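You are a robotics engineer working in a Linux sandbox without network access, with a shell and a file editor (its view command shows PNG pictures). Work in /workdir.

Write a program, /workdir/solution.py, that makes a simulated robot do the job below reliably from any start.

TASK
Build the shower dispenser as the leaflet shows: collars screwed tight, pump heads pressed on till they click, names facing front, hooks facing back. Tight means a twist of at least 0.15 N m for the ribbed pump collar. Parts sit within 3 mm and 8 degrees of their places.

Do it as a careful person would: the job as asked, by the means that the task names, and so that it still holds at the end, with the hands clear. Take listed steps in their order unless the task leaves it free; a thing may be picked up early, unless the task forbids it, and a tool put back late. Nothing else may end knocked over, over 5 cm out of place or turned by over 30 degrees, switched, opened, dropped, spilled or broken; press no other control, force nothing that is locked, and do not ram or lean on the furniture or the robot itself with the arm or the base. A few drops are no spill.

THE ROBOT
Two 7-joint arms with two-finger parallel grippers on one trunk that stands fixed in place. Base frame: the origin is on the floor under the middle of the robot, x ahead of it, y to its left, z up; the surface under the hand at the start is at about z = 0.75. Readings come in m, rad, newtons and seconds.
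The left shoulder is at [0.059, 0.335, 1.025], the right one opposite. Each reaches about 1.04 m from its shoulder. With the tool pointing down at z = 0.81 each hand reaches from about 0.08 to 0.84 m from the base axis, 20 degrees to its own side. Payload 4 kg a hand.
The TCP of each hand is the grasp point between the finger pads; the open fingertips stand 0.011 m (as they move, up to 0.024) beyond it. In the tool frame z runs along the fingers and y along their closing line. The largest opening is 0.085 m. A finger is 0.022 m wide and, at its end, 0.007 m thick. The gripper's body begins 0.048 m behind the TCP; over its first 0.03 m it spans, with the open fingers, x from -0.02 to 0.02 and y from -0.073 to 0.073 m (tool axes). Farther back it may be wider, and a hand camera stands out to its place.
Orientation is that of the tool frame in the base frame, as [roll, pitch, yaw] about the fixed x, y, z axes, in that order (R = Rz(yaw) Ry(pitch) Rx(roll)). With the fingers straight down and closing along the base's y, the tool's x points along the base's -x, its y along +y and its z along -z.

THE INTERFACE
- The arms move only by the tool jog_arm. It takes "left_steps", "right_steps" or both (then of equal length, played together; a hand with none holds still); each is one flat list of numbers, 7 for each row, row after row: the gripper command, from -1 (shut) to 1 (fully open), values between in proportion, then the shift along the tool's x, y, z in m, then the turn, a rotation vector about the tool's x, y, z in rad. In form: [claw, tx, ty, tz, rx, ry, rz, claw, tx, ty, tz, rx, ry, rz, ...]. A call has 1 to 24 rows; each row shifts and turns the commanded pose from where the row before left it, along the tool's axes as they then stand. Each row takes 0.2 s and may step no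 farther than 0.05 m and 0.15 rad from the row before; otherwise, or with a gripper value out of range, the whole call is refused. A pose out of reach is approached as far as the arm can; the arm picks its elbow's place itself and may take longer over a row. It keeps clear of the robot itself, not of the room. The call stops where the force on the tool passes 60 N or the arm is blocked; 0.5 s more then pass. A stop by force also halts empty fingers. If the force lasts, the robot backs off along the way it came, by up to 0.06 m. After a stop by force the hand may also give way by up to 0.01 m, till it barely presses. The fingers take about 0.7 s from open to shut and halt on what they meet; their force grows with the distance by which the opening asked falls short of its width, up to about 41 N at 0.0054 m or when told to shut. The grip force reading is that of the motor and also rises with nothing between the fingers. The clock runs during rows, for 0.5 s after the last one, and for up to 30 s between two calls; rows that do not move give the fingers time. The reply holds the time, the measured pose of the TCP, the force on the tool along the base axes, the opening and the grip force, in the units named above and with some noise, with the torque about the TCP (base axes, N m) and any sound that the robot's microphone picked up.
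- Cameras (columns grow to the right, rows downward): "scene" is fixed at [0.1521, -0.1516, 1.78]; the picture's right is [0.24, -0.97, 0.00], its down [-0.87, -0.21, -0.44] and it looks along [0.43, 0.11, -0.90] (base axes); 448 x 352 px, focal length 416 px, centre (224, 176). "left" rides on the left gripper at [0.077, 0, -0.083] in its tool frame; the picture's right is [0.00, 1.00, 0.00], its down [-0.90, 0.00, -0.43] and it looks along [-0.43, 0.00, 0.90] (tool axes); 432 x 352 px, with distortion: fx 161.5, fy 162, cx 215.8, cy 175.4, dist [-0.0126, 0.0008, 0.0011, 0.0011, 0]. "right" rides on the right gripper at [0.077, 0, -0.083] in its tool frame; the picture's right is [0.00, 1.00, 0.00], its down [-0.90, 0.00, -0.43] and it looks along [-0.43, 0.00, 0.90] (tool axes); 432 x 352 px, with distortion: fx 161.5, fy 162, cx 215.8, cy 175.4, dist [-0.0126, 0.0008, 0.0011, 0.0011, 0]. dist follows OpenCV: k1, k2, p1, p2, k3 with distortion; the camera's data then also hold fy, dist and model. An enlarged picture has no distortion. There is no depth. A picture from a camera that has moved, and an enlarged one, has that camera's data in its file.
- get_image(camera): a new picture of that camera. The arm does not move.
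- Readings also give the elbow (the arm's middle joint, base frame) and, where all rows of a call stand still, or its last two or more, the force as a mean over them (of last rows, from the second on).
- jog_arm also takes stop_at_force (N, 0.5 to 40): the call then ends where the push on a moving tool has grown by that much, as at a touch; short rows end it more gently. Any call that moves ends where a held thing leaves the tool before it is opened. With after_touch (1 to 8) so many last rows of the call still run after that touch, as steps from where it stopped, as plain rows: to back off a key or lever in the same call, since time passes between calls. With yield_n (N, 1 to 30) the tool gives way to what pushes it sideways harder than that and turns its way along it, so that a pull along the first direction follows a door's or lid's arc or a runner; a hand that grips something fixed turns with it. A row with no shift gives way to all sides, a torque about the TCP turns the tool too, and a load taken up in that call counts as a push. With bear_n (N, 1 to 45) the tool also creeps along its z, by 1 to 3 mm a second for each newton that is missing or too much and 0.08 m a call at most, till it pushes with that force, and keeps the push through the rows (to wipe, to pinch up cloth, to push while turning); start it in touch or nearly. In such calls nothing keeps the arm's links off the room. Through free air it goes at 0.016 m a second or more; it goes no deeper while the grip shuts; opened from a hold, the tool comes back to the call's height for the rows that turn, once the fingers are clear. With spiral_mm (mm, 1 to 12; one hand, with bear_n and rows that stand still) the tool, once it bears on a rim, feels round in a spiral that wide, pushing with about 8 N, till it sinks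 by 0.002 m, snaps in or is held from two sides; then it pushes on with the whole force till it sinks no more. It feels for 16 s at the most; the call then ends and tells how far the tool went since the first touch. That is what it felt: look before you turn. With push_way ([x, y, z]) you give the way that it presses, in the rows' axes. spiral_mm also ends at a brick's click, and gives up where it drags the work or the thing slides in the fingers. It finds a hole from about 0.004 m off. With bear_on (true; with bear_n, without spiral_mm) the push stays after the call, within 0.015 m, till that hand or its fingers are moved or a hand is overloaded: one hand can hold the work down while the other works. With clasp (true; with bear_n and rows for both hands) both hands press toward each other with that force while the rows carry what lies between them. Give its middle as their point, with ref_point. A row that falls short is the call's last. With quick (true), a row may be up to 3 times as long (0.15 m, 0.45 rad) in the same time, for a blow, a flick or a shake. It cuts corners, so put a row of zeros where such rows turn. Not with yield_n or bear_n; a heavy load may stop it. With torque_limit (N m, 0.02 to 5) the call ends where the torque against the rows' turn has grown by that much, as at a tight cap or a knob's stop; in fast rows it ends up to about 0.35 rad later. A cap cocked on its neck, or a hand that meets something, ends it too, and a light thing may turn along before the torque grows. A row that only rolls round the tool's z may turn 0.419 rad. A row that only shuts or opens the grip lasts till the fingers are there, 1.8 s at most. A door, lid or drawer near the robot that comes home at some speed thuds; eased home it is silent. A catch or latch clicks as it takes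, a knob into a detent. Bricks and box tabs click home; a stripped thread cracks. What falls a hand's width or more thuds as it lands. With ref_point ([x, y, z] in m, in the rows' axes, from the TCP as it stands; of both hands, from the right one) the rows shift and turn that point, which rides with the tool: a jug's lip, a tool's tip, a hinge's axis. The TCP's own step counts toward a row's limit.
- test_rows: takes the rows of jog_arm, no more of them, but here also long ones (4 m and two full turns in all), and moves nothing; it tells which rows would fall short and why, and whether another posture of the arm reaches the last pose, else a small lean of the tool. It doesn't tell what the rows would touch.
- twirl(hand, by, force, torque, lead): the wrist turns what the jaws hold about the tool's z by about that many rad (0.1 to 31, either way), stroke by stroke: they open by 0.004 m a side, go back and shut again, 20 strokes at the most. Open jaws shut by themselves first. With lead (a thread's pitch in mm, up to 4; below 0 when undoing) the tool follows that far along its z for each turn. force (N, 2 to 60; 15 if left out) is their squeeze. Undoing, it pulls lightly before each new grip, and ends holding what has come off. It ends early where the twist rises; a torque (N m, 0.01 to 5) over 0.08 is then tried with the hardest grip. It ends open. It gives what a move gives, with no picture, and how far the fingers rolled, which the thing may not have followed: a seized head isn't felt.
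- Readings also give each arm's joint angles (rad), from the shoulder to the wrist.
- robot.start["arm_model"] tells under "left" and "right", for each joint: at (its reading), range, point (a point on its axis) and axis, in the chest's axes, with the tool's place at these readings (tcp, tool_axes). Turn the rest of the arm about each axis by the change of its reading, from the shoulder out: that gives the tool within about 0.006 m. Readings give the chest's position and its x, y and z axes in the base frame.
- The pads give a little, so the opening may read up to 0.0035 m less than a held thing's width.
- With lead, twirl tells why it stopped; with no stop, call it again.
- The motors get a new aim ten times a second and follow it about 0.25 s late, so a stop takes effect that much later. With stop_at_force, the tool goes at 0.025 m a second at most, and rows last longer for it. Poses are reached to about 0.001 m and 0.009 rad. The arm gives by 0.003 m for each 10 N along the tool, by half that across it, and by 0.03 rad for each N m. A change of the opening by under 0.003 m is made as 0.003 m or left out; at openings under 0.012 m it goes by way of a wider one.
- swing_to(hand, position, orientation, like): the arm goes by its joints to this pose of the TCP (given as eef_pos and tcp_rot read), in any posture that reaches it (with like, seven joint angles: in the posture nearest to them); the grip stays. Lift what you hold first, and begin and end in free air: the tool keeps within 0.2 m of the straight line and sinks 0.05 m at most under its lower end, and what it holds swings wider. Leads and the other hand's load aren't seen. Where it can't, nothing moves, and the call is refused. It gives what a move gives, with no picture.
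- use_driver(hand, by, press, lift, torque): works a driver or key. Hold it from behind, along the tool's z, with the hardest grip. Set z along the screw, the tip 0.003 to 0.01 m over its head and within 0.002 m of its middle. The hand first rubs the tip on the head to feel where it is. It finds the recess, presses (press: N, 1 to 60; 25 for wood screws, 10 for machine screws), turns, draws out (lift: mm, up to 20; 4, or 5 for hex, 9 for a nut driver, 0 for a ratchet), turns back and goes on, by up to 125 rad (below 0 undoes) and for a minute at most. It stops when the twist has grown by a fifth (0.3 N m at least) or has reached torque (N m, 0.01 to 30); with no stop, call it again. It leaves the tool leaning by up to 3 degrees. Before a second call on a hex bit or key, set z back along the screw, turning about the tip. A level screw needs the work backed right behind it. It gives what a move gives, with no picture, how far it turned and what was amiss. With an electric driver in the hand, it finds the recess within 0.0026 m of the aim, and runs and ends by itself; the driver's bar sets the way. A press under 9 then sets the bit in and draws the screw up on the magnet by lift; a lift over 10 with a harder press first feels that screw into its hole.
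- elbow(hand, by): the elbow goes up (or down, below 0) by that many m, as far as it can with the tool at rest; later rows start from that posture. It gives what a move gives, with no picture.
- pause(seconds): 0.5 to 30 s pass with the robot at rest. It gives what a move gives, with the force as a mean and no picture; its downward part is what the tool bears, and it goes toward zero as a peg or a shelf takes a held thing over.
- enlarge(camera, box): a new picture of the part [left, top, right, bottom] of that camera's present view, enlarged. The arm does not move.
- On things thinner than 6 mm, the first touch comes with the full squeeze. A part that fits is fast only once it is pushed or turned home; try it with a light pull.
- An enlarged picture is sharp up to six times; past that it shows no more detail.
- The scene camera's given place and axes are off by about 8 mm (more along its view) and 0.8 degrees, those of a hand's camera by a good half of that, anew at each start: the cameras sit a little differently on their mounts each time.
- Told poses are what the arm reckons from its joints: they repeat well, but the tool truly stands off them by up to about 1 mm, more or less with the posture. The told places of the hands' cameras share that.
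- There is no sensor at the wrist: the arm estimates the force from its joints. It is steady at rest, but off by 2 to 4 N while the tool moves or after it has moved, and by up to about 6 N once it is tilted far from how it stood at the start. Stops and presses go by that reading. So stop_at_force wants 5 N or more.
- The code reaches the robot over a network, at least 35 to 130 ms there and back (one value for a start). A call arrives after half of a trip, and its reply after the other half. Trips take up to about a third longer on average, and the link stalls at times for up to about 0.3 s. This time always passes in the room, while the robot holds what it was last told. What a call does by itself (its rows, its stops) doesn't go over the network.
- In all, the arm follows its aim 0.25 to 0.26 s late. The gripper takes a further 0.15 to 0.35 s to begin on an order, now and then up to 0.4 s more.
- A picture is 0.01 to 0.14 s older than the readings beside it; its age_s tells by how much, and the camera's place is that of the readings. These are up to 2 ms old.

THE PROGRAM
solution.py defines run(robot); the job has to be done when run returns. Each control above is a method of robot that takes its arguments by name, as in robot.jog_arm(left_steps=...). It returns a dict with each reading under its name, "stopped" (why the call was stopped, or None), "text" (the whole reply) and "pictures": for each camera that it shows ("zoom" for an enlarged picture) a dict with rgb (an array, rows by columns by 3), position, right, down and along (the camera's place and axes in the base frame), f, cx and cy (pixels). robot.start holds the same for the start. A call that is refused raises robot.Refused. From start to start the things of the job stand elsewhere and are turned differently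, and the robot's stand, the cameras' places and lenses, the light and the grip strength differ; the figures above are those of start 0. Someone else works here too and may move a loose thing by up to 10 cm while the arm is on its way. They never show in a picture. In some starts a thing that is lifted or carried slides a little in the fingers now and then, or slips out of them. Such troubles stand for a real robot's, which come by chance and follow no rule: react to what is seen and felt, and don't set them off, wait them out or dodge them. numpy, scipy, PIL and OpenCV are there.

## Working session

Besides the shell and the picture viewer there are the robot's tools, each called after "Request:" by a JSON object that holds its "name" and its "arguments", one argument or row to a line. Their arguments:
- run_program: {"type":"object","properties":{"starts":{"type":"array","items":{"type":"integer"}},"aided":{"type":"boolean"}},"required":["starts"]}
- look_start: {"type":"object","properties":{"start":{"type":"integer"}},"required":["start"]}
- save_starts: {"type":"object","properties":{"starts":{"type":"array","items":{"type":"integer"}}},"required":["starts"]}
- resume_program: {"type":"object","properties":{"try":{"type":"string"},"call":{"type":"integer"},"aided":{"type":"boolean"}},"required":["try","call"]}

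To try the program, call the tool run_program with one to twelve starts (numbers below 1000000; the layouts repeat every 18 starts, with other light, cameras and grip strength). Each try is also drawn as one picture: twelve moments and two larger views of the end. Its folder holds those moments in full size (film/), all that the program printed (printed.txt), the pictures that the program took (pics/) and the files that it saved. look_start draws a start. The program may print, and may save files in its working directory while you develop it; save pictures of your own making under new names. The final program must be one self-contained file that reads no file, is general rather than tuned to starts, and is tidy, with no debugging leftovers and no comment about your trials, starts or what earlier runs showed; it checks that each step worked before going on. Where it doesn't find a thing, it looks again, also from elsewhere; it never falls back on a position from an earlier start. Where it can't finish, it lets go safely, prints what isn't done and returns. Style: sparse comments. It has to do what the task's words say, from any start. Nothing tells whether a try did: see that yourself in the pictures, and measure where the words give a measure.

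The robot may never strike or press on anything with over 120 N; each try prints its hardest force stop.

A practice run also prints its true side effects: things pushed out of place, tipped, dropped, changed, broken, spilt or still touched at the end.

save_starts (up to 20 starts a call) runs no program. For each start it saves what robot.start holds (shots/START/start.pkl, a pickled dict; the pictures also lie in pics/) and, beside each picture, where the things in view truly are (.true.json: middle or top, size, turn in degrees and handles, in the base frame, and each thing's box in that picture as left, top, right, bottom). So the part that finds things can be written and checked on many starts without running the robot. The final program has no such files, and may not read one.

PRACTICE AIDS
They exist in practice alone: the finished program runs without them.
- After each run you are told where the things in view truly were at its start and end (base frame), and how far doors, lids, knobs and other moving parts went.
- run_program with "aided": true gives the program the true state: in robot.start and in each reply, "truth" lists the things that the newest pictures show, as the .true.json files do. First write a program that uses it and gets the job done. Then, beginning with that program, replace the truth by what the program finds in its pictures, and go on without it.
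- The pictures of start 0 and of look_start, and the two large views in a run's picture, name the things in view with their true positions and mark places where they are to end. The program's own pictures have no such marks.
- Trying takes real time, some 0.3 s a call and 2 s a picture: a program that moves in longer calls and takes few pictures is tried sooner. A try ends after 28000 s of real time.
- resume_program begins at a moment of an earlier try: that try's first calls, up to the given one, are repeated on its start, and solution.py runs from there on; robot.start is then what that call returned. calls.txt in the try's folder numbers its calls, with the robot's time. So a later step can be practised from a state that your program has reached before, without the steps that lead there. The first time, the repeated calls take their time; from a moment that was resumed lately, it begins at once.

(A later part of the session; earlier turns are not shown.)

Request:
{"name": "run_program", "arguments": {
  "starts": [127,128,130,131,132,133,135,136,137,120,140,142],
  "aided": true
}}

```text
start 127: the program ran to its end; ended at 1750 s after 823 calls; force stops 0; side effects: none; picture: runs/025_start127/film.png
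truly, at the start (base frame, m): orange dispenser bottle middle [0.689, 0.394, 0.803], turned 2.0 degrees; neck seal middle [0.535, 0.315, 0.775], turned -90.0 degrees; dispenser pump middle [0.44, -0.215, 0.814], turned -90.0 degrees; orange name plate middle [0.455, 0.155, 0.78], turned -90.0 degrees; green dispenser bottle middle [0.65, 0.155, 0.803], turned -90.0 degrees; neck seal middle [0.535, 0.235, 0.775], turned -90.0 degrees; dispenser pump middle [0.44, -0.295, 0.814], turned -90.0 degrees; green name plate middle [0.455, 0.315, 0.78], turned -90.0 degrees; blue dispenser bottle middle [0.623, 0.291, 0.803], turned -166.0 degrees; neck seal middle [0.535, 0.155, 0.775], turned -90.0 degrees; dispenser pump middle [0.44, -0.375, 0.814], turned -90.0 degrees; blue name plate middle [0.455, 0.235, 0.78], turned -90.0 degrees; hanging hook middle [0.679, -0.255, 0.814], turned -90.0 degrees; hanging hook middle [0.679, -0.335, 0.814], turned -90.0 degrees; ribbed pump collar middle [0.59, -0.215, 0.769], turned -90.0 degrees; pump head middle [0.507, -0.215, 0.77], turned -90.0 degrees
truly, at the end (base frame, m): orange dispenser bottle middle [0.544, 0.045, 0.811], turned 0.0 degrees; neck seal middle [0.544, 0.045, 0.852], turned -74.0 degrees; dispenser pump middle [0.525, 0.014, 0.819], turned 78.0 degrees; orange name plate middle [0.496, 0.045, 0.784], turned -90.0 degrees; green dispenser bottle middle [0.543, -0.025, 0.811], turned -90.0 degrees; neck seal middle [0.543, -0.026, 0.852], turned -90.0 degrees; dispenser pump middle [0.544, 0.045, 0.837], turned -84.0 degrees; green name plate middle [0.496, -0.024, 0.784], turned -90.0 degrees; blue dispenser bottle middle [0.543, -0.093, 0.811], turned 180.0 degrees; neck seal middle [0.543, -0.092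, 0.852], turned 0.0 degrees; dispenser pump middle [0.46, -0.247, 0.769], turned -178.0 degrees; blue name plate middle [0.495, -0.092, 0.784], turned -90.0 degrees; hanging hook middle [0.68, -0.255, 0.814], turned -90.0 degrees; hanging hook middle [0.68, -0.335, 0.814], turned -90.0 degrees; ribbed pump collar middle [0.544, 0.045, 0.853], turned 78.0 degrees; pump head middle [0.657, -0.027, 0.77], turned 89.0 degrees
DROP neck seal [642.0 -92.5 801.1|0.1 -0.0 0.1]
Looking again, as the neck seal has slipped out.
  fitted after 66 calls 175 s 2 left of 2
DROP neck seal [642.2 164.7 787.2|0.1 -0.1 0.1]
Looking again, as the neck seal has slipped out.
  fitted after 50 calls 136 s 1 left of 1
DROP pump [533.8 20.7 874.9|0.1 -0.2 0.0]
Looking again, as the pump has slipped out.
  fitted after 69 calls 837 s 1 left of 2
DROP pump [473.8 -257.3 850.7|-0.3 0.1 -0.0]
Looking again, as the pump has slipped out.
Looking again, as the pump can't be got at.
Looking again, as the pump can't be got at.
  FAILED pump 0 practice cap
Looking again, as the pump can't be got at.
Looking again, as the pump can't be got at.
Looking again, as no pump is found.
  FAILED pump -1 practice cap
Looking again, as the pump head doesn't go in.
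Looking again, as the pump head can't be got at.
  FAILED pump head 1 practice cap
Stopped, as practice time is up. Not done: the middle pump head, the right pump head, the left hook, the right hook
real 6469 cpu 1540

start 128: the program ran to its end; ended at 1935 s after 973 calls; force stops 0; side effects: none; picture: runs/025_start128/film.png
truly, at the start (base frame, m): orange dispenser bottle middle [0.405, 0.117, 0.803], turned -133.0 degrees; neck seal middle [0.535, 0.265, 0.775], turned -90.0 degrees; dispenser pump middle [0.44, -0.265, 0.814], turned -90.0 degrees; orange name plate middle [0.455, 0.105, 0.78], turned -90.0 degrees; green dispenser bottle middle [0.65, 0.105, 0.803], turned -90.0 degrees; neck seal middle [0.535, 0.185, 0.775], turned -90.0 degrees; dispenser pump middle [0.44, -0.345, 0.814], turned -90.0 degrees; green name plate middle [0.455, 0.265, 0.78], turned -90.0 degrees; blue dispenser bottle middle [0.429, 0.364, 0.799], turned 139.0 degrees; neck seal middle [0.535, 0.105, 0.775], turned -90.0 degrees; dispenser pump middle [0.44, -0.425, 0.814], turned -90.0 degrees; blue name plate middle [0.455, 0.185, 0.78], turned -90.0 degrees; hanging hook middle [0.679, -0.305, 0.814], turned -90.0 degrees; hanging hook middle [0.679, -0.385, 0.814], turned -90.0 degrees; ribbed pump collar middle [0.59, -0.265, 0.769], turned -90.0 degrees; pump head middle [0.507, -0.265, 0.77], turned -90.0 degrees
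truly, at the end (base frame, m): orange dispenser bottle middle [0.544, -0.006, 0.811], turned -92.0 degrees; neck seal middle [0.544, -0.006, 0.852], turned -95.0 degrees; dispenser pump middle [0.544, -0.006, 0.837], turned -97.0 degrees; orange name plate middle [0.497, -0.006, 0.784], turned -90.0 degrees; green dispenser bottle middle [0.543, -0.074, 0.811], turned -90.0 degrees; neck seal middle [0.543, -0.074, 0.852], turned -90.0 degrees; dispenser pump middle [0.543, -0.074, 0.837], turned -89.0 degrees; green name plate middle [0.497, -0.074, 0.784], turned -90.0 degrees; blue dispenser bottle middle [0.543, -0.142, 0.811], turned 180.0 degrees; neck seal middle [0.543, -0.142, 0.852], turned -99.0 degrees; dispenser pump middle [0.486, -0.257, 0.769], turned -61.0 degrees; blue name plate middle [0.496, -0.142, 0.784], turned -90.0 degrees; hanging hook middle [0.574, 0.039, 0.821], turned -90.0 degrees; hanging hook middle [0.572, -0.187, 0.822], turned -90.0 degrees; ribbed pump collar middle [0.544, -0.006, 0.853], turned 77.0 degrees; pump head middle [0.509, -0.266, 0.77], turned -85.0 degrees
DROP neck seal [640.9 17.9 788.3|0.3 -0.0 -0.3]
Looking again, as the neck seal has slipped out.
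  fitted after 45 calls 124 s 0 left of 0
DROP pump [500.8 -261.4 850.2|-0.1 0.4 9.2]
Looking again, as the pump has slipped out.
Looking again, as the pump can't be got at.
Looking again, as the pump can't be got at.
Looking again, as the pump can't be got at.
Looking again, as the pump can't be got at.
  FAILED pump -1 practice cap
DROP collar [622.7 -218.9 835.5|-0.1 -0.2 0.0]
Looking again, as the collar has slipped out.
  fitted after 72 calls 390 s 2 left of 2
DROP collar [581.2 -296.5 778.1|-0.2 -0.1 0.0]
Looking again, as the collar has slipped out.
  fitted after 69 calls 358 s 1 left of 1
Looking again, as the pump head isn't gripped.
Looking again, as the pump head isn't gripped.
Looking again, as the pump head isn't gripped.
  FAILED pump head 1 practice cap
DROP pump head [564.3 -89.9 907.0|0.2 -0.2 -0.7]
Looking again, as the pump head has slipped out.
  fitted after 39 calls 466 s 1 left of 1
DROP hook [559.6 -187.2 821.7|0.2 -0.2 -0.3]
Looking again, as the hook isn't in its seat.
  fitted after 191 calls 564 s 0 left of 0
real 5717 cpu 952

start 130: the program ran to its end; ended at 2029 s after 948 calls; force stops 0; side effects: disp pump1 on the floor; picture: runs/025_start130/film.png
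truly, at the start (base frame, m): orange dispenser bottle middle [0.702, 0.295, 0.803], turned -86.0 degrees; neck seal middle [0.535, 0.365, 0.775], turned -90.0 degrees; dispenser pump middle [0.44, -0.165, 0.814], turned -90.0 degrees; orange name plate middle [0.455, 0.205, 0.78], turned -90.0 degrees; green dispenser bottle middle [0.65, 0.205, 0.803], turned -90.0 degrees; neck seal middle [0.535, 0.285, 0.775], turned -90.0 degrees; dispenser pump middle [0.44, -0.245, 0.814], turned -90.0 degrees; green name plate middle [0.455, 0.365, 0.78], turned -90.0 degrees; blue dispenser bottle middle [0.585, 0.23, 0.803], turned 180.0 degrees; neck seal middle [0.535, 0.205, 0.775], turned -90.0 degrees; dispenser pump middle [0.44, -0.325, 0.814], turned -90.0 degrees; blue name plate middle [0.455, 0.285, 0.78], turned -90.0 degrees; hanging hook middle [0.679, -0.205, 0.814], turned -90.0 degrees; hanging hook middle [0.679, -0.285, 0.814], turned -90.0 degrees; ribbed pump collar middle [0.59, -0.165, 0.769], turned -90.0 degrees; pump head middle [0.507, -0.165, 0.77], turned -90.0 degrees
truly, at the end (base frame, m): orange dispenser bottle middle [0.542, 0.094, 0.811], turned -89.0 degrees; neck seal middle [0.542, 0.093, 0.852], turned -71.0 degrees; dispenser pump middle [0.543, 0.093, 0.837], turned -88.0 degrees; orange name plate middle [0.496, 0.093, 0.784], turned -89.0 degrees; green dispenser bottle middle [0.544, 0.026, 0.811], turned -89.0 degrees; neck seal middle [0.544, 0.026, 0.852], turned -89.0 degrees; green name plate middle [0.497, 0.026, 0.784], turned -89.0 degrees; blue dispenser bottle middle [0.545, -0.042, 0.811], turned -88.0 degrees; neck seal middle [0.545, -0.042, 0.852], turned -89.0 degrees; dispenser pump middle [0.544, 0.026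, 0.837], turned -90.0 degrees; blue name plate middle [0.499, -0.042, 0.784], turned -89.0 degrees; hanging hook middle [0.572, 0.14, 0.821], turned -89.0 degrees; hanging hook middle [0.564, -0.198, 0.768], turned -145.0 degrees; ribbed pump collar middle [0.542, 0.094, 0.853], turned 81.0 degrees; pump head middle [0.53, 0.093, 0.891], turned -90.0 degrees; ribbed pump collar middle [0.544, 0.026, 0.853], turned 86.0 degrees
DROP green name plate [501.2 170.8 811.8|0.2 -0.3 0.0]
Looking again, as the green name plate has slipped out.
  fitted after 41 calls 96 s 0 left of 0
DROP green bottle [625.9 27.7 828.9|0.0 0.1 -0.2]
Looking again, as the green bottle has slipped out.
  fitted after 39 calls 75 s 0 left of 0
DROP neck seal [623.1 131.5 794.5|0.1 0.4 0.1]
Looking again, as the neck seal has slipped out.
  fitted after 43 calls 102 s 2 left of 2
DROP neck seal [622.9 285.6 788.5|-0.2 0.3 -0.1]
Looking again, as the neck seal has slipped out.
  fitted after 45 calls 119 s 1 left of 1
DROP pump [524.1 -20.7 875.7|0.0 0.3 0.3]
Looking again, as the pump has slipped out.
  fitted after 71 calls 779 s 0 left of 1
Looking again, as no pump is found.
Looking again, as no pump is found.
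Looking again, as no pump is found.
  FAILED pump -1 practice cap
DROP pump head [563.3 -152.9 824.7|-0.1 0.8 0.3]
Looking again, as the pump head has slipped out.
  fitted after 40 calls 222 s 2 left of 2
DROP pump head [563.3 -35.0 907.2|0.2 0.0 0.1]
Looking again, as the pump head has slipped out.
Looking again, as the pump head isn't where it was.
  fitted after 106 calls 494 s 1 left of 1
DROP hook [562.6 -86.5 875.7|-0.3 -0.2 1.0]
Looking again, as the hook isn't in its seat.
Looking again, as the hook isn't where it was.
Looking again, as the hook can't be got at.
Looking again, as the hook can't be got at.
Looking again, as no hook is found.
  FAILED hook -1 practice cap
real 6850 cpu 2055

start 131: the program ran to its end; ended at 1790 s after 878 calls; force stops 0; side effects: none; picture: runs/025_start131/film.png
truly, at the start (base frame, m): orange dispenser bottle middle [0.696, 0.302, 0.803], turned 30.0 degrees; neck seal middle [0.535, 0.365, 0.775], turned -90.0 degrees; dispenser pump middle [0.44, -0.165, 0.814], turned -90.0 degrees; orange name plate middle [0.455, 0.205, 0.78], turned -90.0 degrees; green dispenser bottle middle [0.629, 0.209, 0.803], turned 165.0 degrees; neck seal middle [0.535, 0.285, 0.775], turned -90.0 degrees; dispenser pump middle [0.44, -0.245, 0.814], turned -90.0 degrees; green name plate middle [0.455, 0.365, 0.78], turned -90.0 degrees; blue dispenser bottle middle [0.65, 0.419, 0.803], turned -111.0 degrees; neck seal middle [0.535, 0.205, 0.775], turned -90.0 degrees; dispenser pump middle [0.44, -0.325, 0.814], turned -90.0 degrees; blue name plate middle [0.455, 0.285, 0.78], turned -90.0 degrees; hanging hook middle [0.679, -0.205, 0.814], turned -90.0 degrees; hanging hook middle [0.679, -0.285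, 0.814], turned -90.0 degrees; ribbed pump collar middle [0.59, -0.165, 0.769], turned -90.0 degrees; pump head middle [0.507, -0.165, 0.77], turned -90.0 degrees
truly, at the end (base frame, m): orange dispenser bottle middle [0.545, 0.095, 0.811], turned 0.0 degrees; neck seal middle [0.586, 0.066, 0.768], turned 85.0 degrees; dispenser pump middle [0.441, -0.165, 0.814], turned -90.0 degrees; orange name plate middle [0.498, 0.095, 0.784], turned -90.0 degrees; green dispenser bottle middle [0.545, 0.027, 0.811], turned 180.0 degrees; neck seal middle [0.545, 0.027, 0.852], turned -99.0 degrees; dispenser pump middle [0.545, 0.027, 0.837], turned -100.0 degrees; green name plate middle [0.499, 0.027, 0.784], turned -90.0 degrees; blue dispenser bottle middle [0.545, -0.042, 0.811], turned -90.0 degrees; neck seal middle [0.544, -0.042, 0.852], turned -122.0 degrees; dispenser pump middle [0.545, -0.042, 0.837], turned -123.0 degrees; blue name plate middle [0.499, -0.041, 0.784], turned -90.0 degrees; hanging hook middle [0.642, 0.133, 0.767], turned 32.0 degrees; hanging hook middle [0.576, -0.086, 0.821], turned -90.0 degrees; ribbed pump collar middle [0.591, -0.165, 0.769], turned -90.0 degrees; pump head middle [0.508, -0.165, 0.77], turned -90.0 degrees
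DROP green bottle [563.9 24.9 848.7|-0.1 0.1 89.8]
Looking again, as the green bottle has slipped out.
  fitted after 37 calls 88 s 0 left of 0
DROP neck seal [544.3 92.8 873.2|0.2 0.0 0.0]
Looking again, as the neck seal isn't in its seat.
Looking again, as the neck seal can't be got at.
Looking again, as the neck seal isn't where it was.
Looking again, as the neck seal can't be got at.
Looking again, as the neck seal can't be got at.
  FAILED neck seal 1 practice cap
DROP collar [573.1 -207.6 798.3|-0.1 -0.1 0.0]
Looking again, as the collar has slipped out.
  fitted after 76 calls 433 s 0 left of 0
DROP hook [562.8 138.9 821.4|-0.0 0.0 0.2]
Looking again, as the hook isn't in its seat.
Looking again, as the hook isn't where it was.
Looking again, as the right arm can't reach its place.
Looking again, as the hook can't be got at.
  FAILED hook 1 practice cap
DROP hook [633.0 -86.2 800.0|-0.0 -0.1 0.0]
Looking again, as the hook has slipped out.
  fitted after 79 calls 447 s 0 left of 0
real 5428 cpu 1140

start 132: the program ran to its end; ended at 1454 s after 741 calls; force stops 0; side effects: none; picture: runs/025_start132/film.png
truly, at the start (base frame, m): orange dispenser bottle middle [0.656, 0.353, 0.773], turned 118.0 degrees; neck seal middle [0.535, 0.215, 0.775], turned -90.0 degrees; dispenser pump middle [0.44, -0.315, 0.814], turned -90.0 degrees; orange name plate middle [0.455, 0.055, 0.78], turned -90.0 degrees; green dispenser bottle middle [0.602, 0.057, 0.803], turned 130.0 degrees; neck seal middle [0.535, 0.135, 0.775], turned -90.0 degrees; dispenser pump middle [0.44, -0.395, 0.814], turned -90.0 degrees; green name plate middle [0.455, 0.215, 0.78], turned -90.0 degrees; blue dispenser bottle middle [0.534, 0.271, 0.803],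 turned 81.0 degrees; neck seal middle [0.535, 0.055, 0.775], turned -90.0 degrees; dispenser pump middle [0.44, -0.475, 0.814], turned -90.0 degrees; blue name plate middle [0.455, 0.135, 0.78], turned -90.0 degrees; hanging hook middle [0.679, -0.355, 0.814], turned -90.0 degrees; hanging hook middle [0.679, -0.435, 0.814], turned -90.0 degrees; ribbed pump collar middle [0.59, -0.315, 0.769], turned -90.0 degrees; pump head middle [0.507, -0.315, 0.77], turned -90.0 degrees
truly, at the end (base frame, m): orange dispenser bottle middle [0.542, -0.054, 0.811], turned 170.0 degrees; neck seal middle [0.542, -0.054, 0.852], turned -91.0 degrees; dispenser pump middle [0.542, -0.054, 0.837], turned -101.0 degrees; orange name plate middle [0.496, -0.046, 0.784], turned -99.0 degrees; green dispenser bottle middle [0.531, -0.121, 0.811], turned 81.0 degrees; neck seal middle [0.531, -0.121, 0.852], turned -77.0 degrees; dispenser pump middle [0.532, -0.121, 0.837], turned -77.0 degrees; green name plate middle [0.486, -0.114, 0.784], turned -99.0 degrees; blue dispenser bottle middle [0.521, -0.188, 0.811], turned 81.0 degrees; neck seal middle [0.521, -0.187, 0.852], turned -108.0 degrees; dispenser pump middle [0.522, -0.188, 0.837], turned -94.0 degrees; blue name plate middle [0.476, -0.181, 0.784], turned -99.0 degrees; hanging hook middle [0.578, -0.013, 0.822], turned -99.0 degrees; hanging hook middle [0.544, -0.236, 0.821], turned -99.0 degrees; ribbed pump collar middle [0.542, -0.054, 0.853], turned 55.0 degrees; pump head middle [0.53, -0.052, 0.891], turned -99.0 degrees
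DROP orange name plate [470.9 10.4 802.1|0.3 0.1 -0.2]
Looking again, as the orange name plate has slipped out.
  fitted after 67 calls 212 s 0 left of 0
Looking again, as the orange bottle isn't gripped.
DROP collar [623.3 -174.4 834.5|-0.3 -0.0 -0.1]
Looking again, as the collar has slipped out.
  fitted after 82 calls 471 s 2 left of 2
DROP collar [570.2 -283.8 876.6|-0.0 -0.3 -0.1]
Looking again, as the collar has slipped out.
  fitted after 71 calls 412 s 1 left of 1
DROP pump head [610.1 -241.6 800.1|-0.2 0.2 -2.5]
Looking again, as the pump head has slipped out.
  fitted after 39 calls 351 s 2 left of 2
real 3339 cpu 290

start 133: the program ran to its end; ended at 1825 s after 863 calls; force stops 0; side effects: disp pump0 on the floor; picture: runs/025_start133/film.png
truly, at the start (base frame, m): orange dispenser bottle middle [0.65, 0.235, 0.803], turned -90.0 degrees; neck seal middle [0.535, 0.315, 0.775], turned -90.0 degrees; dispenser pump middle [0.44, -0.215, 0.814], turned -90.0 degrees; orange name plate middle [0.455, 0.155, 0.78], turned -90.0 degrees; green dispenser bottle middle [0.65, 0.155, 0.803], turned -90.0 degrees; neck seal middle [0.535, 0.235, 0.775], turned -90.0 degrees; dispenser pump middle [0.44, -0.295, 0.814], turned -90.0 degrees; green name plate middle [0.455, 0.315, 0.78], turned -90.0 degrees; blue dispenser bottle middle [0.65, 0.391, 0.803], turned -76.0 degrees; neck seal middle [0.535, 0.155, 0.775], turned -90.0 degrees; dispenser pump middle [0.44, -0.375, 0.814], turned -90.0 degrees; blue name plate middle [0.455, 0.235, 0.78], turned -90.0 degrees; hanging hook middle [0.679, -0.255, 0.814], turned -90.0 degrees; hanging hook middle [0.679, -0.335, 0.814], turned -90.0 degrees; ribbed pump collar middle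 [0.59, -0.215, 0.769], turned -90.0 degrees; pump head middle [0.507, -0.215, 0.77], turned -90.0 degrees
truly, at the end (base frame, m): orange dispenser bottle middle [0.543, 0.044, 0.811], turned -91.0 degrees; neck seal middle [0.543, 0.044, 0.852], turned -72.0 degrees; dispenser pump middle [0.365, -0.236, 0.009], turned 93.0 degrees; orange name plate middle [0.497, 0.045, 0.784], turned -91.0 degrees; green dispenser bottle middle [0.542, -0.024, 0.811], turned -91.0 degrees; neck seal middle [0.542, -0.024, 0.852], turned -93.0 degrees; green name plate middle [0.496, -0.023, 0.784], turned -91.0 degrees; blue dispenser bottle middle [0.541, -0.092, 0.811], turned -91.0 degrees; neck seal middle [0.542, -0.092, 0.852], turned -108.0 degrees; dispenser pump middle [0.542, -0.023, 0.837], turned -94.0 degrees; blue name plate middle [0.494, -0.091, 0.784], turned -91.0 degrees; hanging hook middle [0.663, -0.255, 0.776], turned -89.0 degrees; hanging hook middle [0.68, -0.334, 0.814], turned -90.0 degrees; ribbed pump collar middle [0.543, 0.044, 0.853], turned 72.0 degrees; pump head middle [0.53, 0.045, 0.89], turned -92.0 degrees; ribbed pump collar middle [0.542, -0.024, 0.853], turned 70.0 degrees
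DROP blue name plate [502.5 118.3 810.8|0.2 -0.5 0.1]
Looking again, as the blue name plate has slipped out.
  fitted after 56 calls 149 s 0 left of 0
DROP green bottle [589.9 -25.3 849.3|-0.1 0.1 -0.1]
Looking again, as the green bottle has slipped out.
  fitted after 38 calls 83 s 0 left of 0
DROP pump [473.5 -129.3 851.4|-0.1 0.5 -0.0]
Looking again, as the pump has slipped out.
  fitted after 70 calls 801 s 1 left of 2
Looking again, as no pump is found.
Looking again, as no pump is found.
Looking again, as no pump is found.
  FAILED pump -1 practice cap
DROP pump head [560.7 -204.4 829.0|-0.0 0.4 -0.3]
Looking again, as the pump head has slipped out.
  fitted after 40 calls 293 s 2 left of 2
DROP pump head [562.0 -84.4 902.9|-0.1 0.5 -0.8]
Looking again, as the pump head has slipped out.
  fitted after 99 calls 404 s 1 left of 1
DROP hook [623.2 -232.5 800.1|-0.6 3.7 0.1]
Looking again, as the hook has slipped out.
Looking again, as the hook can't be got at.
Looking again, as the hook isn't where it was.
Looking again, as the hook can't be got at.
Looking again, as the hook can't be got at.
  FAILED hook 1 practice cap
Stopped, as practice time is up. Not done: the right hook
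real 6337 cpu 1617

start 135: the program ran to its end; ended at 1981 s after 928 calls; force stops 3, the hardest at 79 N; side effects: none; picture: runs/025_start135/film.png
truly, at the start (base frame, m): orange dispenser bottle middle [0.587, 0.391, 0.803], turned -109.0 degrees; neck seal middle [0.535, 0.315, 0.775], turned -90.0 degrees; dispenser pump middle [0.44, -0.215, 0.814], turned -90.0 degrees; orange name plate middle [0.455, 0.155, 0.78], turned -90.0 degrees; green dispenser bottle middle [0.669, 0.158, 0.803], turned -96.0 degrees; neck seal middle [0.535, 0.235, 0.775], turned -90.0 degrees; dispenser pump middle [0.44, -0.295, 0.814], turned -90.0 degrees; green name plate middle [0.455, 0.315, 0.78], turned -90.0 degrees; blue dispenser bottle middle [0.698, 0.26, 0.803], turned 36.0 degrees; neck seal middle [0.535, 0.155, 0.775], turned -90.0 degrees; dispenser pump middle [0.44, -0.375, 0.814], turned -90.0 degrees; blue name plate middle [0.455, 0.235, 0.78], turned -90.0 degrees; hanging hook middle [0.679, -0.255, 0.814], turned -90.0 degrees; hanging hook middle [0.679, -0.335, 0.814], turned -90.0 degrees; ribbed pump collar middle [0.59, -0.215, 0.769], turned -90.0 degrees; pump head middle [0.507, -0.215, 0.77], turned -90.0 degrees
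truly, at the end (base frame, m): orange dispenser bottle middle [0.543, 0.043, 0.811], turned -90.0 degrees; neck seal middle [0.535, 0.315, 0.775], turned -90.0 degrees; dispenser pump middle [0.44, -0.215, 0.814], turned -90.0 degrees; orange name plate middle [0.455, 0.154, 0.786], turned -91.0 degrees; green dispenser bottle middle [0.542, -0.025, 0.811], turned -90.0 degrees; neck seal middle [0.535, 0.235, 0.775], turned -90.0 degrees; dispenser pump middle [0.44, -0.295, 0.814], turned -90.0 degrees; green name plate middle [0.495, -0.025, 0.784], turned -90.0 degrees; blue dispenser bottle middle [0.542, -0.093, 0.811], turned 0.0 degrees; neck seal middle [0.535, 0.155, 0.775], turned -90.0 degrees; dispenser pump middle [0.44, -0.375, 0.814], turned -90.0 degrees; blue name plate middle [0.495, -0.093, 0.784], turned -90.0 degrees; hanging hook middle [0.68, -0.258, 0.814], turned -90.0 degrees; hanging hook middle [0.657, -0.114, 0.767], turned -90.0 degrees; ribbed pump collar middle [0.59, -0.215, 0.769], turned -90.0 degrees; pump head middle [0.505, -0.215, 0.77], turned -88.0 degrees
Looking again, as the orange name plate isn't gripped.
Looking again, as no name plate is found.
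solution.py:1685: UserWarning: Gimbal lock detected. Setting third angle to zero since it is not possible to uniquely determine all angles.
  if isinstance(x, (list, tuple)): return '(' + ' '.join(_f(v) for v in x[:5]) + ')'
Looking again, as no name plate is found.
Looking again, as the orange name plate isn't where it was.
Looking again, as the orange name plate can't be got at.
  FAILED name plate 1 practice cap
DROP orange bottle [643.8 391.2 788.9|-0.1 -0.4 71.1]
Looking again, as the orange bottle has slipped out.
  fitted after 42 calls 101 s 0 left of 0
Looking again, as the neck seal isn't gripped.
Looking again, as the neck seal isn't gripped.
Looking again, as the neck seal isn't gripped.
Looking again, as the neck seal isn't gripped.
Looking again, as the neck seal isn't gripped.
  FAILED neck seal -1 practice cap
Looking again, as the neck seal isn't gripped.
Looking again, as the neck seal isn't gripped.
Looking again, as the neck seal isn't where it was.
Looking again, as the neck seal isn't gripped.
Looking again, as the neck seal isn't gripped.
  FAILED neck seal 0 practice cap
Looking again, as the neck seal isn't gripped.
Looking again, as the neck seal isn't gripped.
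Looking again, as the neck seal isn't where it was.
Looking again, as the neck seal isn't gripped.
  FAILED neck seal 1 practice cap
DROP hook [648.2 -60.1 810.0|-0.1 1.9 -0.1]
Looking again, as the hook has slipped out.
Looking again, as the hook isn't where it was.
Looking again, as the hook isn't where it was.
Looking again, as the hook can't be got at.
  FAILED hook 1 practice cap
Looking again, as the hook isn't in its seat.
Looking again, as the hook isn't where it was.
Looking again, as the right arm met something.
Looking again, as the right arm met something.
Looking again, as the right arm met something.
  FAILED hook -1 practice cap
real 5010 cpu 1077

start 136: the program ran to its end; ended at 1637 s after 855 calls; force stops 0; side effects: none; picture: runs/025_start136/film.png
truly, at the start (base frame, m): orange dispenser bottle middle [0.625, 0.391, 0.803], turned -110.0 degrees; neck seal middle [0.535, 0.315, 0.775], turned -90.0 degrees; dispenser pump middle [0.44, -0.215, 0.814], turned -90.0 degrees; orange name plate middle [0.455, 0.155, 0.78], turned -90.0 degrees; green dispenser bottle middle [0.595, 0.161, 0.803], turned 25.0 degrees; neck seal middle [0.535, 0.235, 0.775], turned -90.0 degrees; dispenser pump middle [0.44, -0.295, 0.814], turned -90.0 degrees; green name plate middle [0.455, 0.315, 0.78], turned -90.0 degrees; blue dispenser bottle middle [0.467, 0.387, 0.803], turned 105.0 degrees; neck seal middle [0.535, 0.155, 0.775], turned -90.0 degrees; dispenser pump middle [0.44, -0.375, 0.814], turned -90.0 degrees; blue name plate middle [0.455, 0.235, 0.78], turned -90.0 degrees; hanging hook middle [0.679, -0.255, 0.814], turned -90.0 degrees; hanging hook middle [0.679, -0.335, 0.814], turned -90.0 degrees; ribbed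 pump collar middle [0.59, -0.215, 0.769], turned -90.0 degrees; pump head middle [0.507, -0.215, 0.77], turned -90.0 degrees
truly, at the end (base frame, m): orange dispenser bottle middle [0.543, 0.044, 0.811], turned -89.0 degrees; neck seal middle [0.542, 0.043, 0.852], turned -83.0 degrees; dispenser pump middle [0.543, 0.044, 0.837], turned -93.0 degrees; orange name plate middle [0.496, 0.044, 0.784], turned -90.0 degrees; green dispenser bottle middle [0.545, -0.024, 0.811], turned 1.0 degrees; neck seal middle [0.545, -0.024, 0.852], turned -111.0 degrees; dispenser pump middle [0.544, -0.024, 0.86], turned -113.0 degrees; green name plate middle [0.498, -0.023, 0.784], turned -89.0 degrees; blue dispenser bottle middle [0.544, -0.092, 0.811], turned 1.0 degrees; neck seal middle [0.544, -0.092, 0.852], turned -101.0 degrees; dispenser pump middle [0.544, -0.092, 0.837], turned -102.0 degrees; blue name plate middle [0.498, -0.092, 0.784], turned -89.0 degrees; hanging hook middle [0.572, 0.09, 0.822], turned -89.0 degrees; hanging hook middle [0.575, -0.136, 0.822], turned -89.0 degrees; ribbed pump collar middle [0.543, 0.044, 0.853], turned 71.0 degrees; pump head middle [0.611, -0.136, 0.77], turned 109.0 degrees
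DROP blue bottle [664.8 99.3 841.8|0.6 -0.1 -15.3]
Looking again, as the blue bottle has slipped out.
  fitted after 41 calls 83 s 0 left of 0
DROP neck seal [624.7 105.5 800.6|0.1 0.3 0.1]
Looking again, as the neck seal has slipped out.
  fitted after 46 calls 133 s 2 left of 2
DROP neck seal [623.5 116.9 788.6|0.3 0.0 0.1]
Looking again, as the neck seal has slipped out.
  fitted after 48 calls 116 s 0 left of 0
DROP pump [541.9 -24.4 884.5|-0.0 0.2 -0.2]
  FAILED pump 0 a pump is stuck above its seat
DROP pump head [563.8 -67.7 907.5|-0.1 -0.0 -0.2]
Looking again, as the pump head has slipped out.
Looking again, as the pump head has slipped out.
  fitted after 132 calls 991 s 2 left of 2
DROP hook [593.7 -136.1 896.0|0.3 -0.1 0.4]
Looking again, as the hook has slipped out.
Looking again, as the hook isn't where it was.
  fitted after 145 calls 1097 s 0 left of 0
real 4324 cpu 543

start 137: the program ran to its end; ended at 2187 s after 1199 calls; force stops 0; side effects: none; picture: runs/025_start137/film.png
truly, at the start (base frame, m): orange dispenser bottle middle [0.657, 0.26, 0.803], turned -150.0 degrees; neck seal middle [0.535, 0.265, 0.775], turned -90.0 degrees; dispenser pump middle [0.44, -0.265, 0.814], turned -90.0 degrees; orange name plate middle [0.455, 0.105, 0.78], turned -90.0 degrees; green dispenser bottle middle [0.756, 0.176, 0.793], turned 97.0 degrees; neck seal middle [0.535, 0.185, 0.775], turned -90.0 degrees; dispenser pump middle [0.44, -0.345, 0.814], turned -90.0 degrees; green name plate middle [0.455, 0.265, 0.78], turned -90.0 degrees; blue dispenser bottle middle [0.402, 0.235, 0.803], turned 21.0 degrees; neck seal middle [0.535, 0.105, 0.775], turned -90.0 degrees; dispenser pump middle [0.44, -0.425, 0.814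], turned -90.0 degrees; blue name plate middle [0.455, 0.185, 0.78], turned -90.0 degrees; hanging hook middle [0.679, -0.305, 0.814], turned -90.0 degrees; hanging hook middle [0.679, -0.385, 0.814], turned -90.0 degrees; ribbed pump collar middle [0.59, -0.265, 0.769], turned -90.0 degrees; pump head middle [0.507, -0.265, 0.77], turned -90.0 degrees
truly, at the end (base frame, m): orange dispenser bottle middle [0.543, -0.007, 0.811], turned -180.0 degrees; neck seal middle [0.544, -0.007, 0.852], turned -70.0 degrees; dispenser pump middle [0.543, -0.007, 0.837], turned -66.0 degrees; orange name plate middle [0.497, -0.006, 0.784], turned -90.0 degrees; green dispenser bottle middle [0.543, -0.075, 0.811], turned 180.0 degrees; neck seal middle [0.543, -0.075, 0.852], turned -95.0 degrees; dispenser pump middle [0.544, -0.074, 0.837], turned -92.0 degrees; green name plate middle [0.497, -0.074, 0.784], turned -90.0 degrees; blue dispenser bottle middle [0.543, -0.143, 0.811], turned -1.0 degrees; neck seal middle [0.542, -0.142, 0.852], turned -92.0 degrees; dispenser pump middle [0.543, -0.142, 0.837], turned -79.0 degrees; blue name plate middle [0.497, -0.142, 0.784], turned -90.0 degrees; hanging hook middle [0.574, 0.039, 0.821], turned -90.0 degrees; hanging hook middle [0.563, -0.394, 0.774], turned -30.0 degrees; ribbed pump collar middle [0.543, -0.007, 0.853], turned 76.0 degrees; pump head middle [0.531, -0.006, 0.891], turned -90.0 degrees
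DROP neck seal [616.4 -6.8 864.9|0.1 0.1 0.0]
Looking again, as the neck seal has slipped out.
  fitted after 56 calls 159 s 0 left of 0
DROP collar [541.9 -75.6 918.3|0.0 -0.1 -0.1]
Looking again, as the collar isn't where it was.
Looking again, as the collar isn't where it was.
Looking again, as the collar doesn't go in.
Looking again, as the collar doesn't go in.
  FAILED collar 0 practice cap
DROP hook [647.2 -212.8 800.6|-0.2 0.7 -0.2]
Looking again, as the hook has slipped out.
solution.py:1685: UserWarning: Gimbal lock detected. Setting third angle to zero since it is not possible to uniquely determine all angles.
  if isinstance(x, (list, tuple)): return '(' + ' '.join(_f(v) for v in x[:5]) + ')'
solution.py:1721: UserWarning: Gimbal lock detected. Setting third angle to zero since it is not possible to uniquely determine all angles.
  if before: _say('*' + name, *map(_f, a), 't=%.0f' % self.link.readings.get('clock', 0))
Looking again, as the hook can't be got at.
Looking again, as the hook can't be got at.
  FAILED hook -1 practice cap
real 4853 cpu 445

start 120: the program ran to its end; ended at 1370 s after 688 calls; force stops 0; side effects: none; picture: runs/025_start120/film.png
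truly, at the start (base frame, m): orange dispenser bottle middle [0.685, 0.483, 0.803], turned -59.0 degrees; neck seal middle [0.535, 0.415, 0.775], turned -90.0 degrees; dispenser pump middle [0.44, -0.115, 0.814], turned -90.0 degrees; orange name plate middle [0.455, 0.255, 0.78], turned -90.0 degrees; green dispenser bottle middle [0.65, 0.255, 0.803], turned -90.0 degrees; neck seal middle [0.535, 0.335, 0.775], turned -90.0 degrees; dispenser pump middle [0.44, -0.195, 0.814], turned -90.0 degrees; green name plate middle [0.455, 0.415, 0.78], turned -90.0 degrees; blue dispenser bottle middle [0.404, 0.46, 0.803], turned -43.0 degrees; neck seal middle [0.535, 0.255, 0.775], turned -90.0 degrees; dispenser pump middle [0.44, -0.275, 0.814], turned -90.0 degrees; blue name plate middle [0.455, 0.335, 0.78], turned -90.0 degrees; hanging hook middle [0.679, -0.155, 0.814], turned -90.0 degrees; hanging hook middle [0.679, -0.235, 0.814], turned -90.0 degrees; ribbed pump collar middle [0.59, -0.115, 0.769], turned -90.0 degrees; pump head middle [0.507, -0.115, 0.77], turned -90.0 degrees
truly, at the end (base frame, m): orange dispenser bottle middle [0.543, 0.144, 0.811], turned -90.0 degrees; neck seal middle [0.543, 0.145, 0.852], turned -71.0 degrees; dispenser pump middle [0.475, 0.093, 0.777], turned -54.0 degrees; orange name plate middle [0.496, 0.145, 0.784], turned -91.0 degrees; green dispenser bottle middle [0.543, 0.076, 0.811], turned -91.0 degrees; neck seal middle [0.543, 0.076, 0.852], turned -107.0 degrees; dispenser pump middle [0.543, 0.077, 0.837], turned -98.0 degrees; green name plate middle [0.497, 0.076, 0.784], turned -90.0 degrees; blue dispenser bottle middle [0.543, 0.009, 0.811], turned 0.0 degrees; neck seal middle [0.543, 0.009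, 0.852], turned -111.0 degrees; dispenser pump middle [0.543, 0.009, 0.837], turned -94.0 degrees; blue name plate middle [0.497, 0.008, 0.784], turned -90.0 degrees; hanging hook middle [0.573, 0.19, 0.821], turned -90.0 degrees; hanging hook middle [0.573, -0.036, 0.821], turned -90.0 degrees; ribbed pump collar middle [0.591, -0.112, 0.769], turned -90.0 degrees; pump head middle [0.508, -0.115, 0.77], turned -90.0 degrees
DROP neck seal [623.8 75.6 839.4|0.0 -0.2 -0.4]
Looking again, as the neck seal has slipped out.
  fitted after 45 calls 130 s 1 left of 1
DROP neck seal [639.5 316.9 787.9|0.1 0.2 -4.9]
Looking again, as the neck seal has slipped out.
  fitted after 44 calls 119 s 0 left of 0
DROP pump [539.4 143.3 875.5|-0.1 0.3 0.0]
Looking again, as the pump isn't in its seat.
Looking again, as the pump can't be got at.
Looking again, as the pump can't be got at.
Looking again, as the pump can't be got at.
  FAILED pump 1 practice cap
DROP collar [574.4 -108.9 832.8|-0.2 0.1 0.0]
Looking again, as the collar has slipped out.
  fitted after 70 calls 391 s 1 left of 1
real 3373 cpu 434

start 140: the program ran to its end; ended at 1547 s after 806 calls; force stops 0; side effects: none; picture: runs/025_start140/film.png
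truly, at the start (base frame, m): orange dispenser bottle middle [0.608, 0.417, 0.803], turned 114.0 degrees; neck seal middle [0.535, 0.365, 0.775], turned -90.0 degrees; dispenser pump middle [0.44, -0.165, 0.814], turned -90.0 degrees; orange name plate middle [0.455, 0.205, 0.78], turned -90.0 degrees; green dispenser bottle middle [0.65, 0.205, 0.803], turned -90.0 degrees; neck seal middle [0.535, 0.285, 0.775], turned -90.0 degrees; dispenser pump middle [0.44, -0.245, 0.814], turned -90.0 degrees; green name plate middle [0.455, 0.365, 0.78], turned -90.0 degrees; blue dispenser bottle middle [0.412, 0.395, 0.803], turned 93.0 degrees; neck seal middle [0.535, 0.205, 0.775], turned -90.0 degrees; dispenser pump middle [0.44, -0.325, 0.814], turned -90.0 degrees; blue name plate middle [0.455, 0.285, 0.78], turned -90.0 degrees; hanging hook middle [0.679, -0.205, 0.814], turned -90.0 degrees; hanging hook middle [0.679, -0.285, 0.814], turned -90.0 degrees; ribbed pump collar middle [0.59, -0.165, 0.769], turned -90.0 degrees; pump head middle [0.507, -0.165, 0.77], turned -90.0 degrees
truly, at the end (base frame, m): orange dispenser bottle middle [0.544, 0.094, 0.811], turned 91.0 degrees; neck seal middle [0.544, 0.094, 0.852], turned -94.0 degrees; dispenser pump middle [0.544, 0.095, 0.837], turned -95.0 degrees; orange name plate middle [0.497, 0.093, 0.784], turned -88.0 degrees; green dispenser bottle middle [0.546, 0.026, 0.811], turned -88.0 degrees; neck seal middle [0.545, 0.026, 0.852], turned -75.0 degrees; dispenser pump middle [0.546, 0.026, 0.837], turned -76.0 degrees; green name plate middle [0.499, 0.024, 0.784], turned -88.0 degrees; blue dispenser bottle middle [0.548, -0.042, 0.811], turned 91.0 degrees; neck seal middle [0.548, -0.043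, 0.852], turned -108.0 degrees; dispenser pump middle [0.548, -0.042, 0.837], turned -91.0 degrees; blue name plate middle [0.502, -0.043, 0.784], turned -88.0 degrees; hanging hook middle [0.572, 0.14, 0.821], turned -88.0 degrees; hanging hook middle [0.58, -0.085, 0.822], turned -88.0 degrees; ribbed pump collar middle [0.544, 0.094, 0.853], turned 76.0 degrees; pump head middle [0.622, 0.054, 0.769], turned 97.0 degrees
DROP green name plate [500.7 218.2 843.4|-0.3 -0.2 -0.2]
Looking again, as the green name plate has slipped out.
  fitted after 38 calls 86 s 0 left of 0
DROP collar [600.5 -182.7 791.3|-0.1 -0.3 0.0]
Looking again, as the collar has slipped out.
  fitted after 70 calls 416 s 1 left of 1
DROP collar [603.1 -112.5 840.0|-0.1 -0.1 0.2]
Looking again, as the collar has slipped out.
  fitted after 71 calls 395 s 0 left of 0
DROP pump head [563.2 80.3 907.5|-0.2 0.3 0.5]
Looking again, as the pump head has slipped out.
Looking again, as the pump head isn't where it was.
  FAILED pump head 1 practice cap
DROP pump head [563.3 -276.3 778.4|-0.2 -0.2 0.3]
Looking again, as the pump head has slipped out.
  fitted after 40 calls 281 s 0 left of 0
DROP hook [564.1 -84.6 917.3|-0.2 0.0 2.1]
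Looking again, as the hook isn't in its seat.
  fitted after 130 calls 602 s 0 left of 0
real 5217 cpu 738

start 142: the program ran to its end; ended at 1863 s after 931 calls; force stops 0; side effects: none; picture: runs/025_start142/film.png
truly, at the start (base frame, m): orange dispenser bottle middle [0.598, 0.286, 0.803], turned -33.0 degrees; neck seal middle [0.535, 0.265, 0.775], turned -90.0 degrees; dispenser pump middle [0.44, -0.265, 0.814], turned -90.0 degrees; orange name plate middle [0.455, 0.105, 0.78], turned -90.0 degrees; green dispenser bottle middle [0.605, 0.115, 0.803], turned 66.0 degrees; neck seal middle [0.535, 0.185, 0.775], turned -90.0 degrees; dispenser pump middle [0.44, -0.345, 0.814], turned -90.0 degrees; green name plate middle [0.455, 0.265, 0.78], turned -90.0 degrees; blue dispenser bottle middle [0.51, 0.332, 0.803], turned -7.0 degrees; neck seal middle [0.535, 0.105, 0.775], turned -90.0 degrees; dispenser pump middle [0.44, -0.425, 0.814], turned -90.0 degrees; blue name plate middle [0.455, 0.185, 0.78], turned -90.0 degrees; hanging hook middle [0.679, -0.305, 0.814], turned -90.0 degrees; hanging hook middle [0.679, -0.385, 0.814], turned -90.0 degrees; ribbed pump collar middle [0.59, -0.265, 0.769], turned -90.0 degrees; pump head middle [0.507, -0.265, 0.77], turned -90.0 degrees
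truly, at the end (base frame, m): orange dispenser bottle middle [0.542, -0.007, 0.811], turned 0.0 degrees; neck seal middle [0.541, -0.007, 0.852], turned -78.0 degrees; dispenser pump middle [0.396, -0.256, 0.766], turned 109.0 degrees; orange name plate middle [0.495, -0.007, 0.784], turned -90.0 degrees; green dispenser bottle middle [0.542, -0.075, 0.811], turned 90.0 degrees; neck seal middle [0.542, -0.076, 0.852], turned -101.0 degrees; dispenser pump middle [0.543, -0.075, 0.837], turned 115.0 degrees; green name plate middle [0.496, -0.075, 0.784], turned -90.0 degrees; blue dispenser bottle middle [0.543, -0.143, 0.811], turned 0.0 degrees; neck seal middle [0.543, -0.143, 0.852], turned -90.0 degrees; dispenser pump middle [0.468, -0.201, 0.769], turned 82.0 degrees; blue name plate middle [0.495, -0.143, 0.784], turned -90.0 degrees; hanging hook middle [0.68, -0.305, 0.814], turned -90.0 degrees; hanging hook middle [0.68, -0.385, 0.814], turned -90.0 degrees; ribbed pump collar middle [0.59, -0.265, 0.769], turned -90.0 degrees; pump head middle [0.475, -0.261, 0.77], turned -87.0 degrees
DROP neck seal [604.0 -7.1 860.9|-0.2 0.3 0.1]
Looking again, as the neck seal has slipped out.
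  fitted after 48 calls 135 s 0 left of 0
DROP pump [464.4 -199.6 850.2|-0.2 0.7 0.0]
Looking again, as the pump has slipped out.
Looking again, as the pump can't be got at.
Looking again, as the pump can't be got at.
Looking again, as the pump can't be got at.
Looking again, as the pump can't be got at.
  FAILED pump 1 practice cap
DROP pump [490.8 -209.7 850.7|-0.1 0.6 -0.2]
Looking again, as the pump has slipped out.
Looking again, as the pump can't be got at.
Looking again, as the pump can't be got at.
  fitted after 171 calls 1950 s 1 left of 1
DROP pump [515.9 -213.4 849.9|-0.2 0.5 11.3]
Looking again, as the pump has slipped out.
Looking again, as the pump can't be got at.
Looking again, as the pump can't be got at.
Looking again, as the pump can't be got at.
Looking again, as the pump can't be got at.
  FAILED pump -1 practice cap
DROP collar [558.2 -174.2 875.0|-0.3 -0.1 -0.1]
Looking again, as the collar has slipped out.
Looking again, as the right arm can't reach its place.
Looking again, as the right arm can't reach its place.
Looking again, as the right arm can't reach its place.
Looking again, as the right arm can't reach its place.
  FAILED collar 0 practice cap
Looking again, as the right arm can't reach its place.
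Looking again, as the right arm can't reach its place.
Looking again, as the right arm can't reach its place.
Looking again, as the right arm can't reach its place.
Looking again, as the right arm can't reach its place.
  FAILED hook 1 practice cap
Looking again, as the right arm can't reach its place.
Looking again, as the right arm can't reach its place.
Looking again, as the right arm can't reach its place.
Looking again, as the right arm can't reach its place.
Looking again, as the right arm can't reach its place.
  FAILED hook -1 practice cap
Stopped, as the right arm can't reach its place. Not done: clearing the hands
The right hand isn't clear, as the right arm can't reach its place.
real 4871 cpu 870
```

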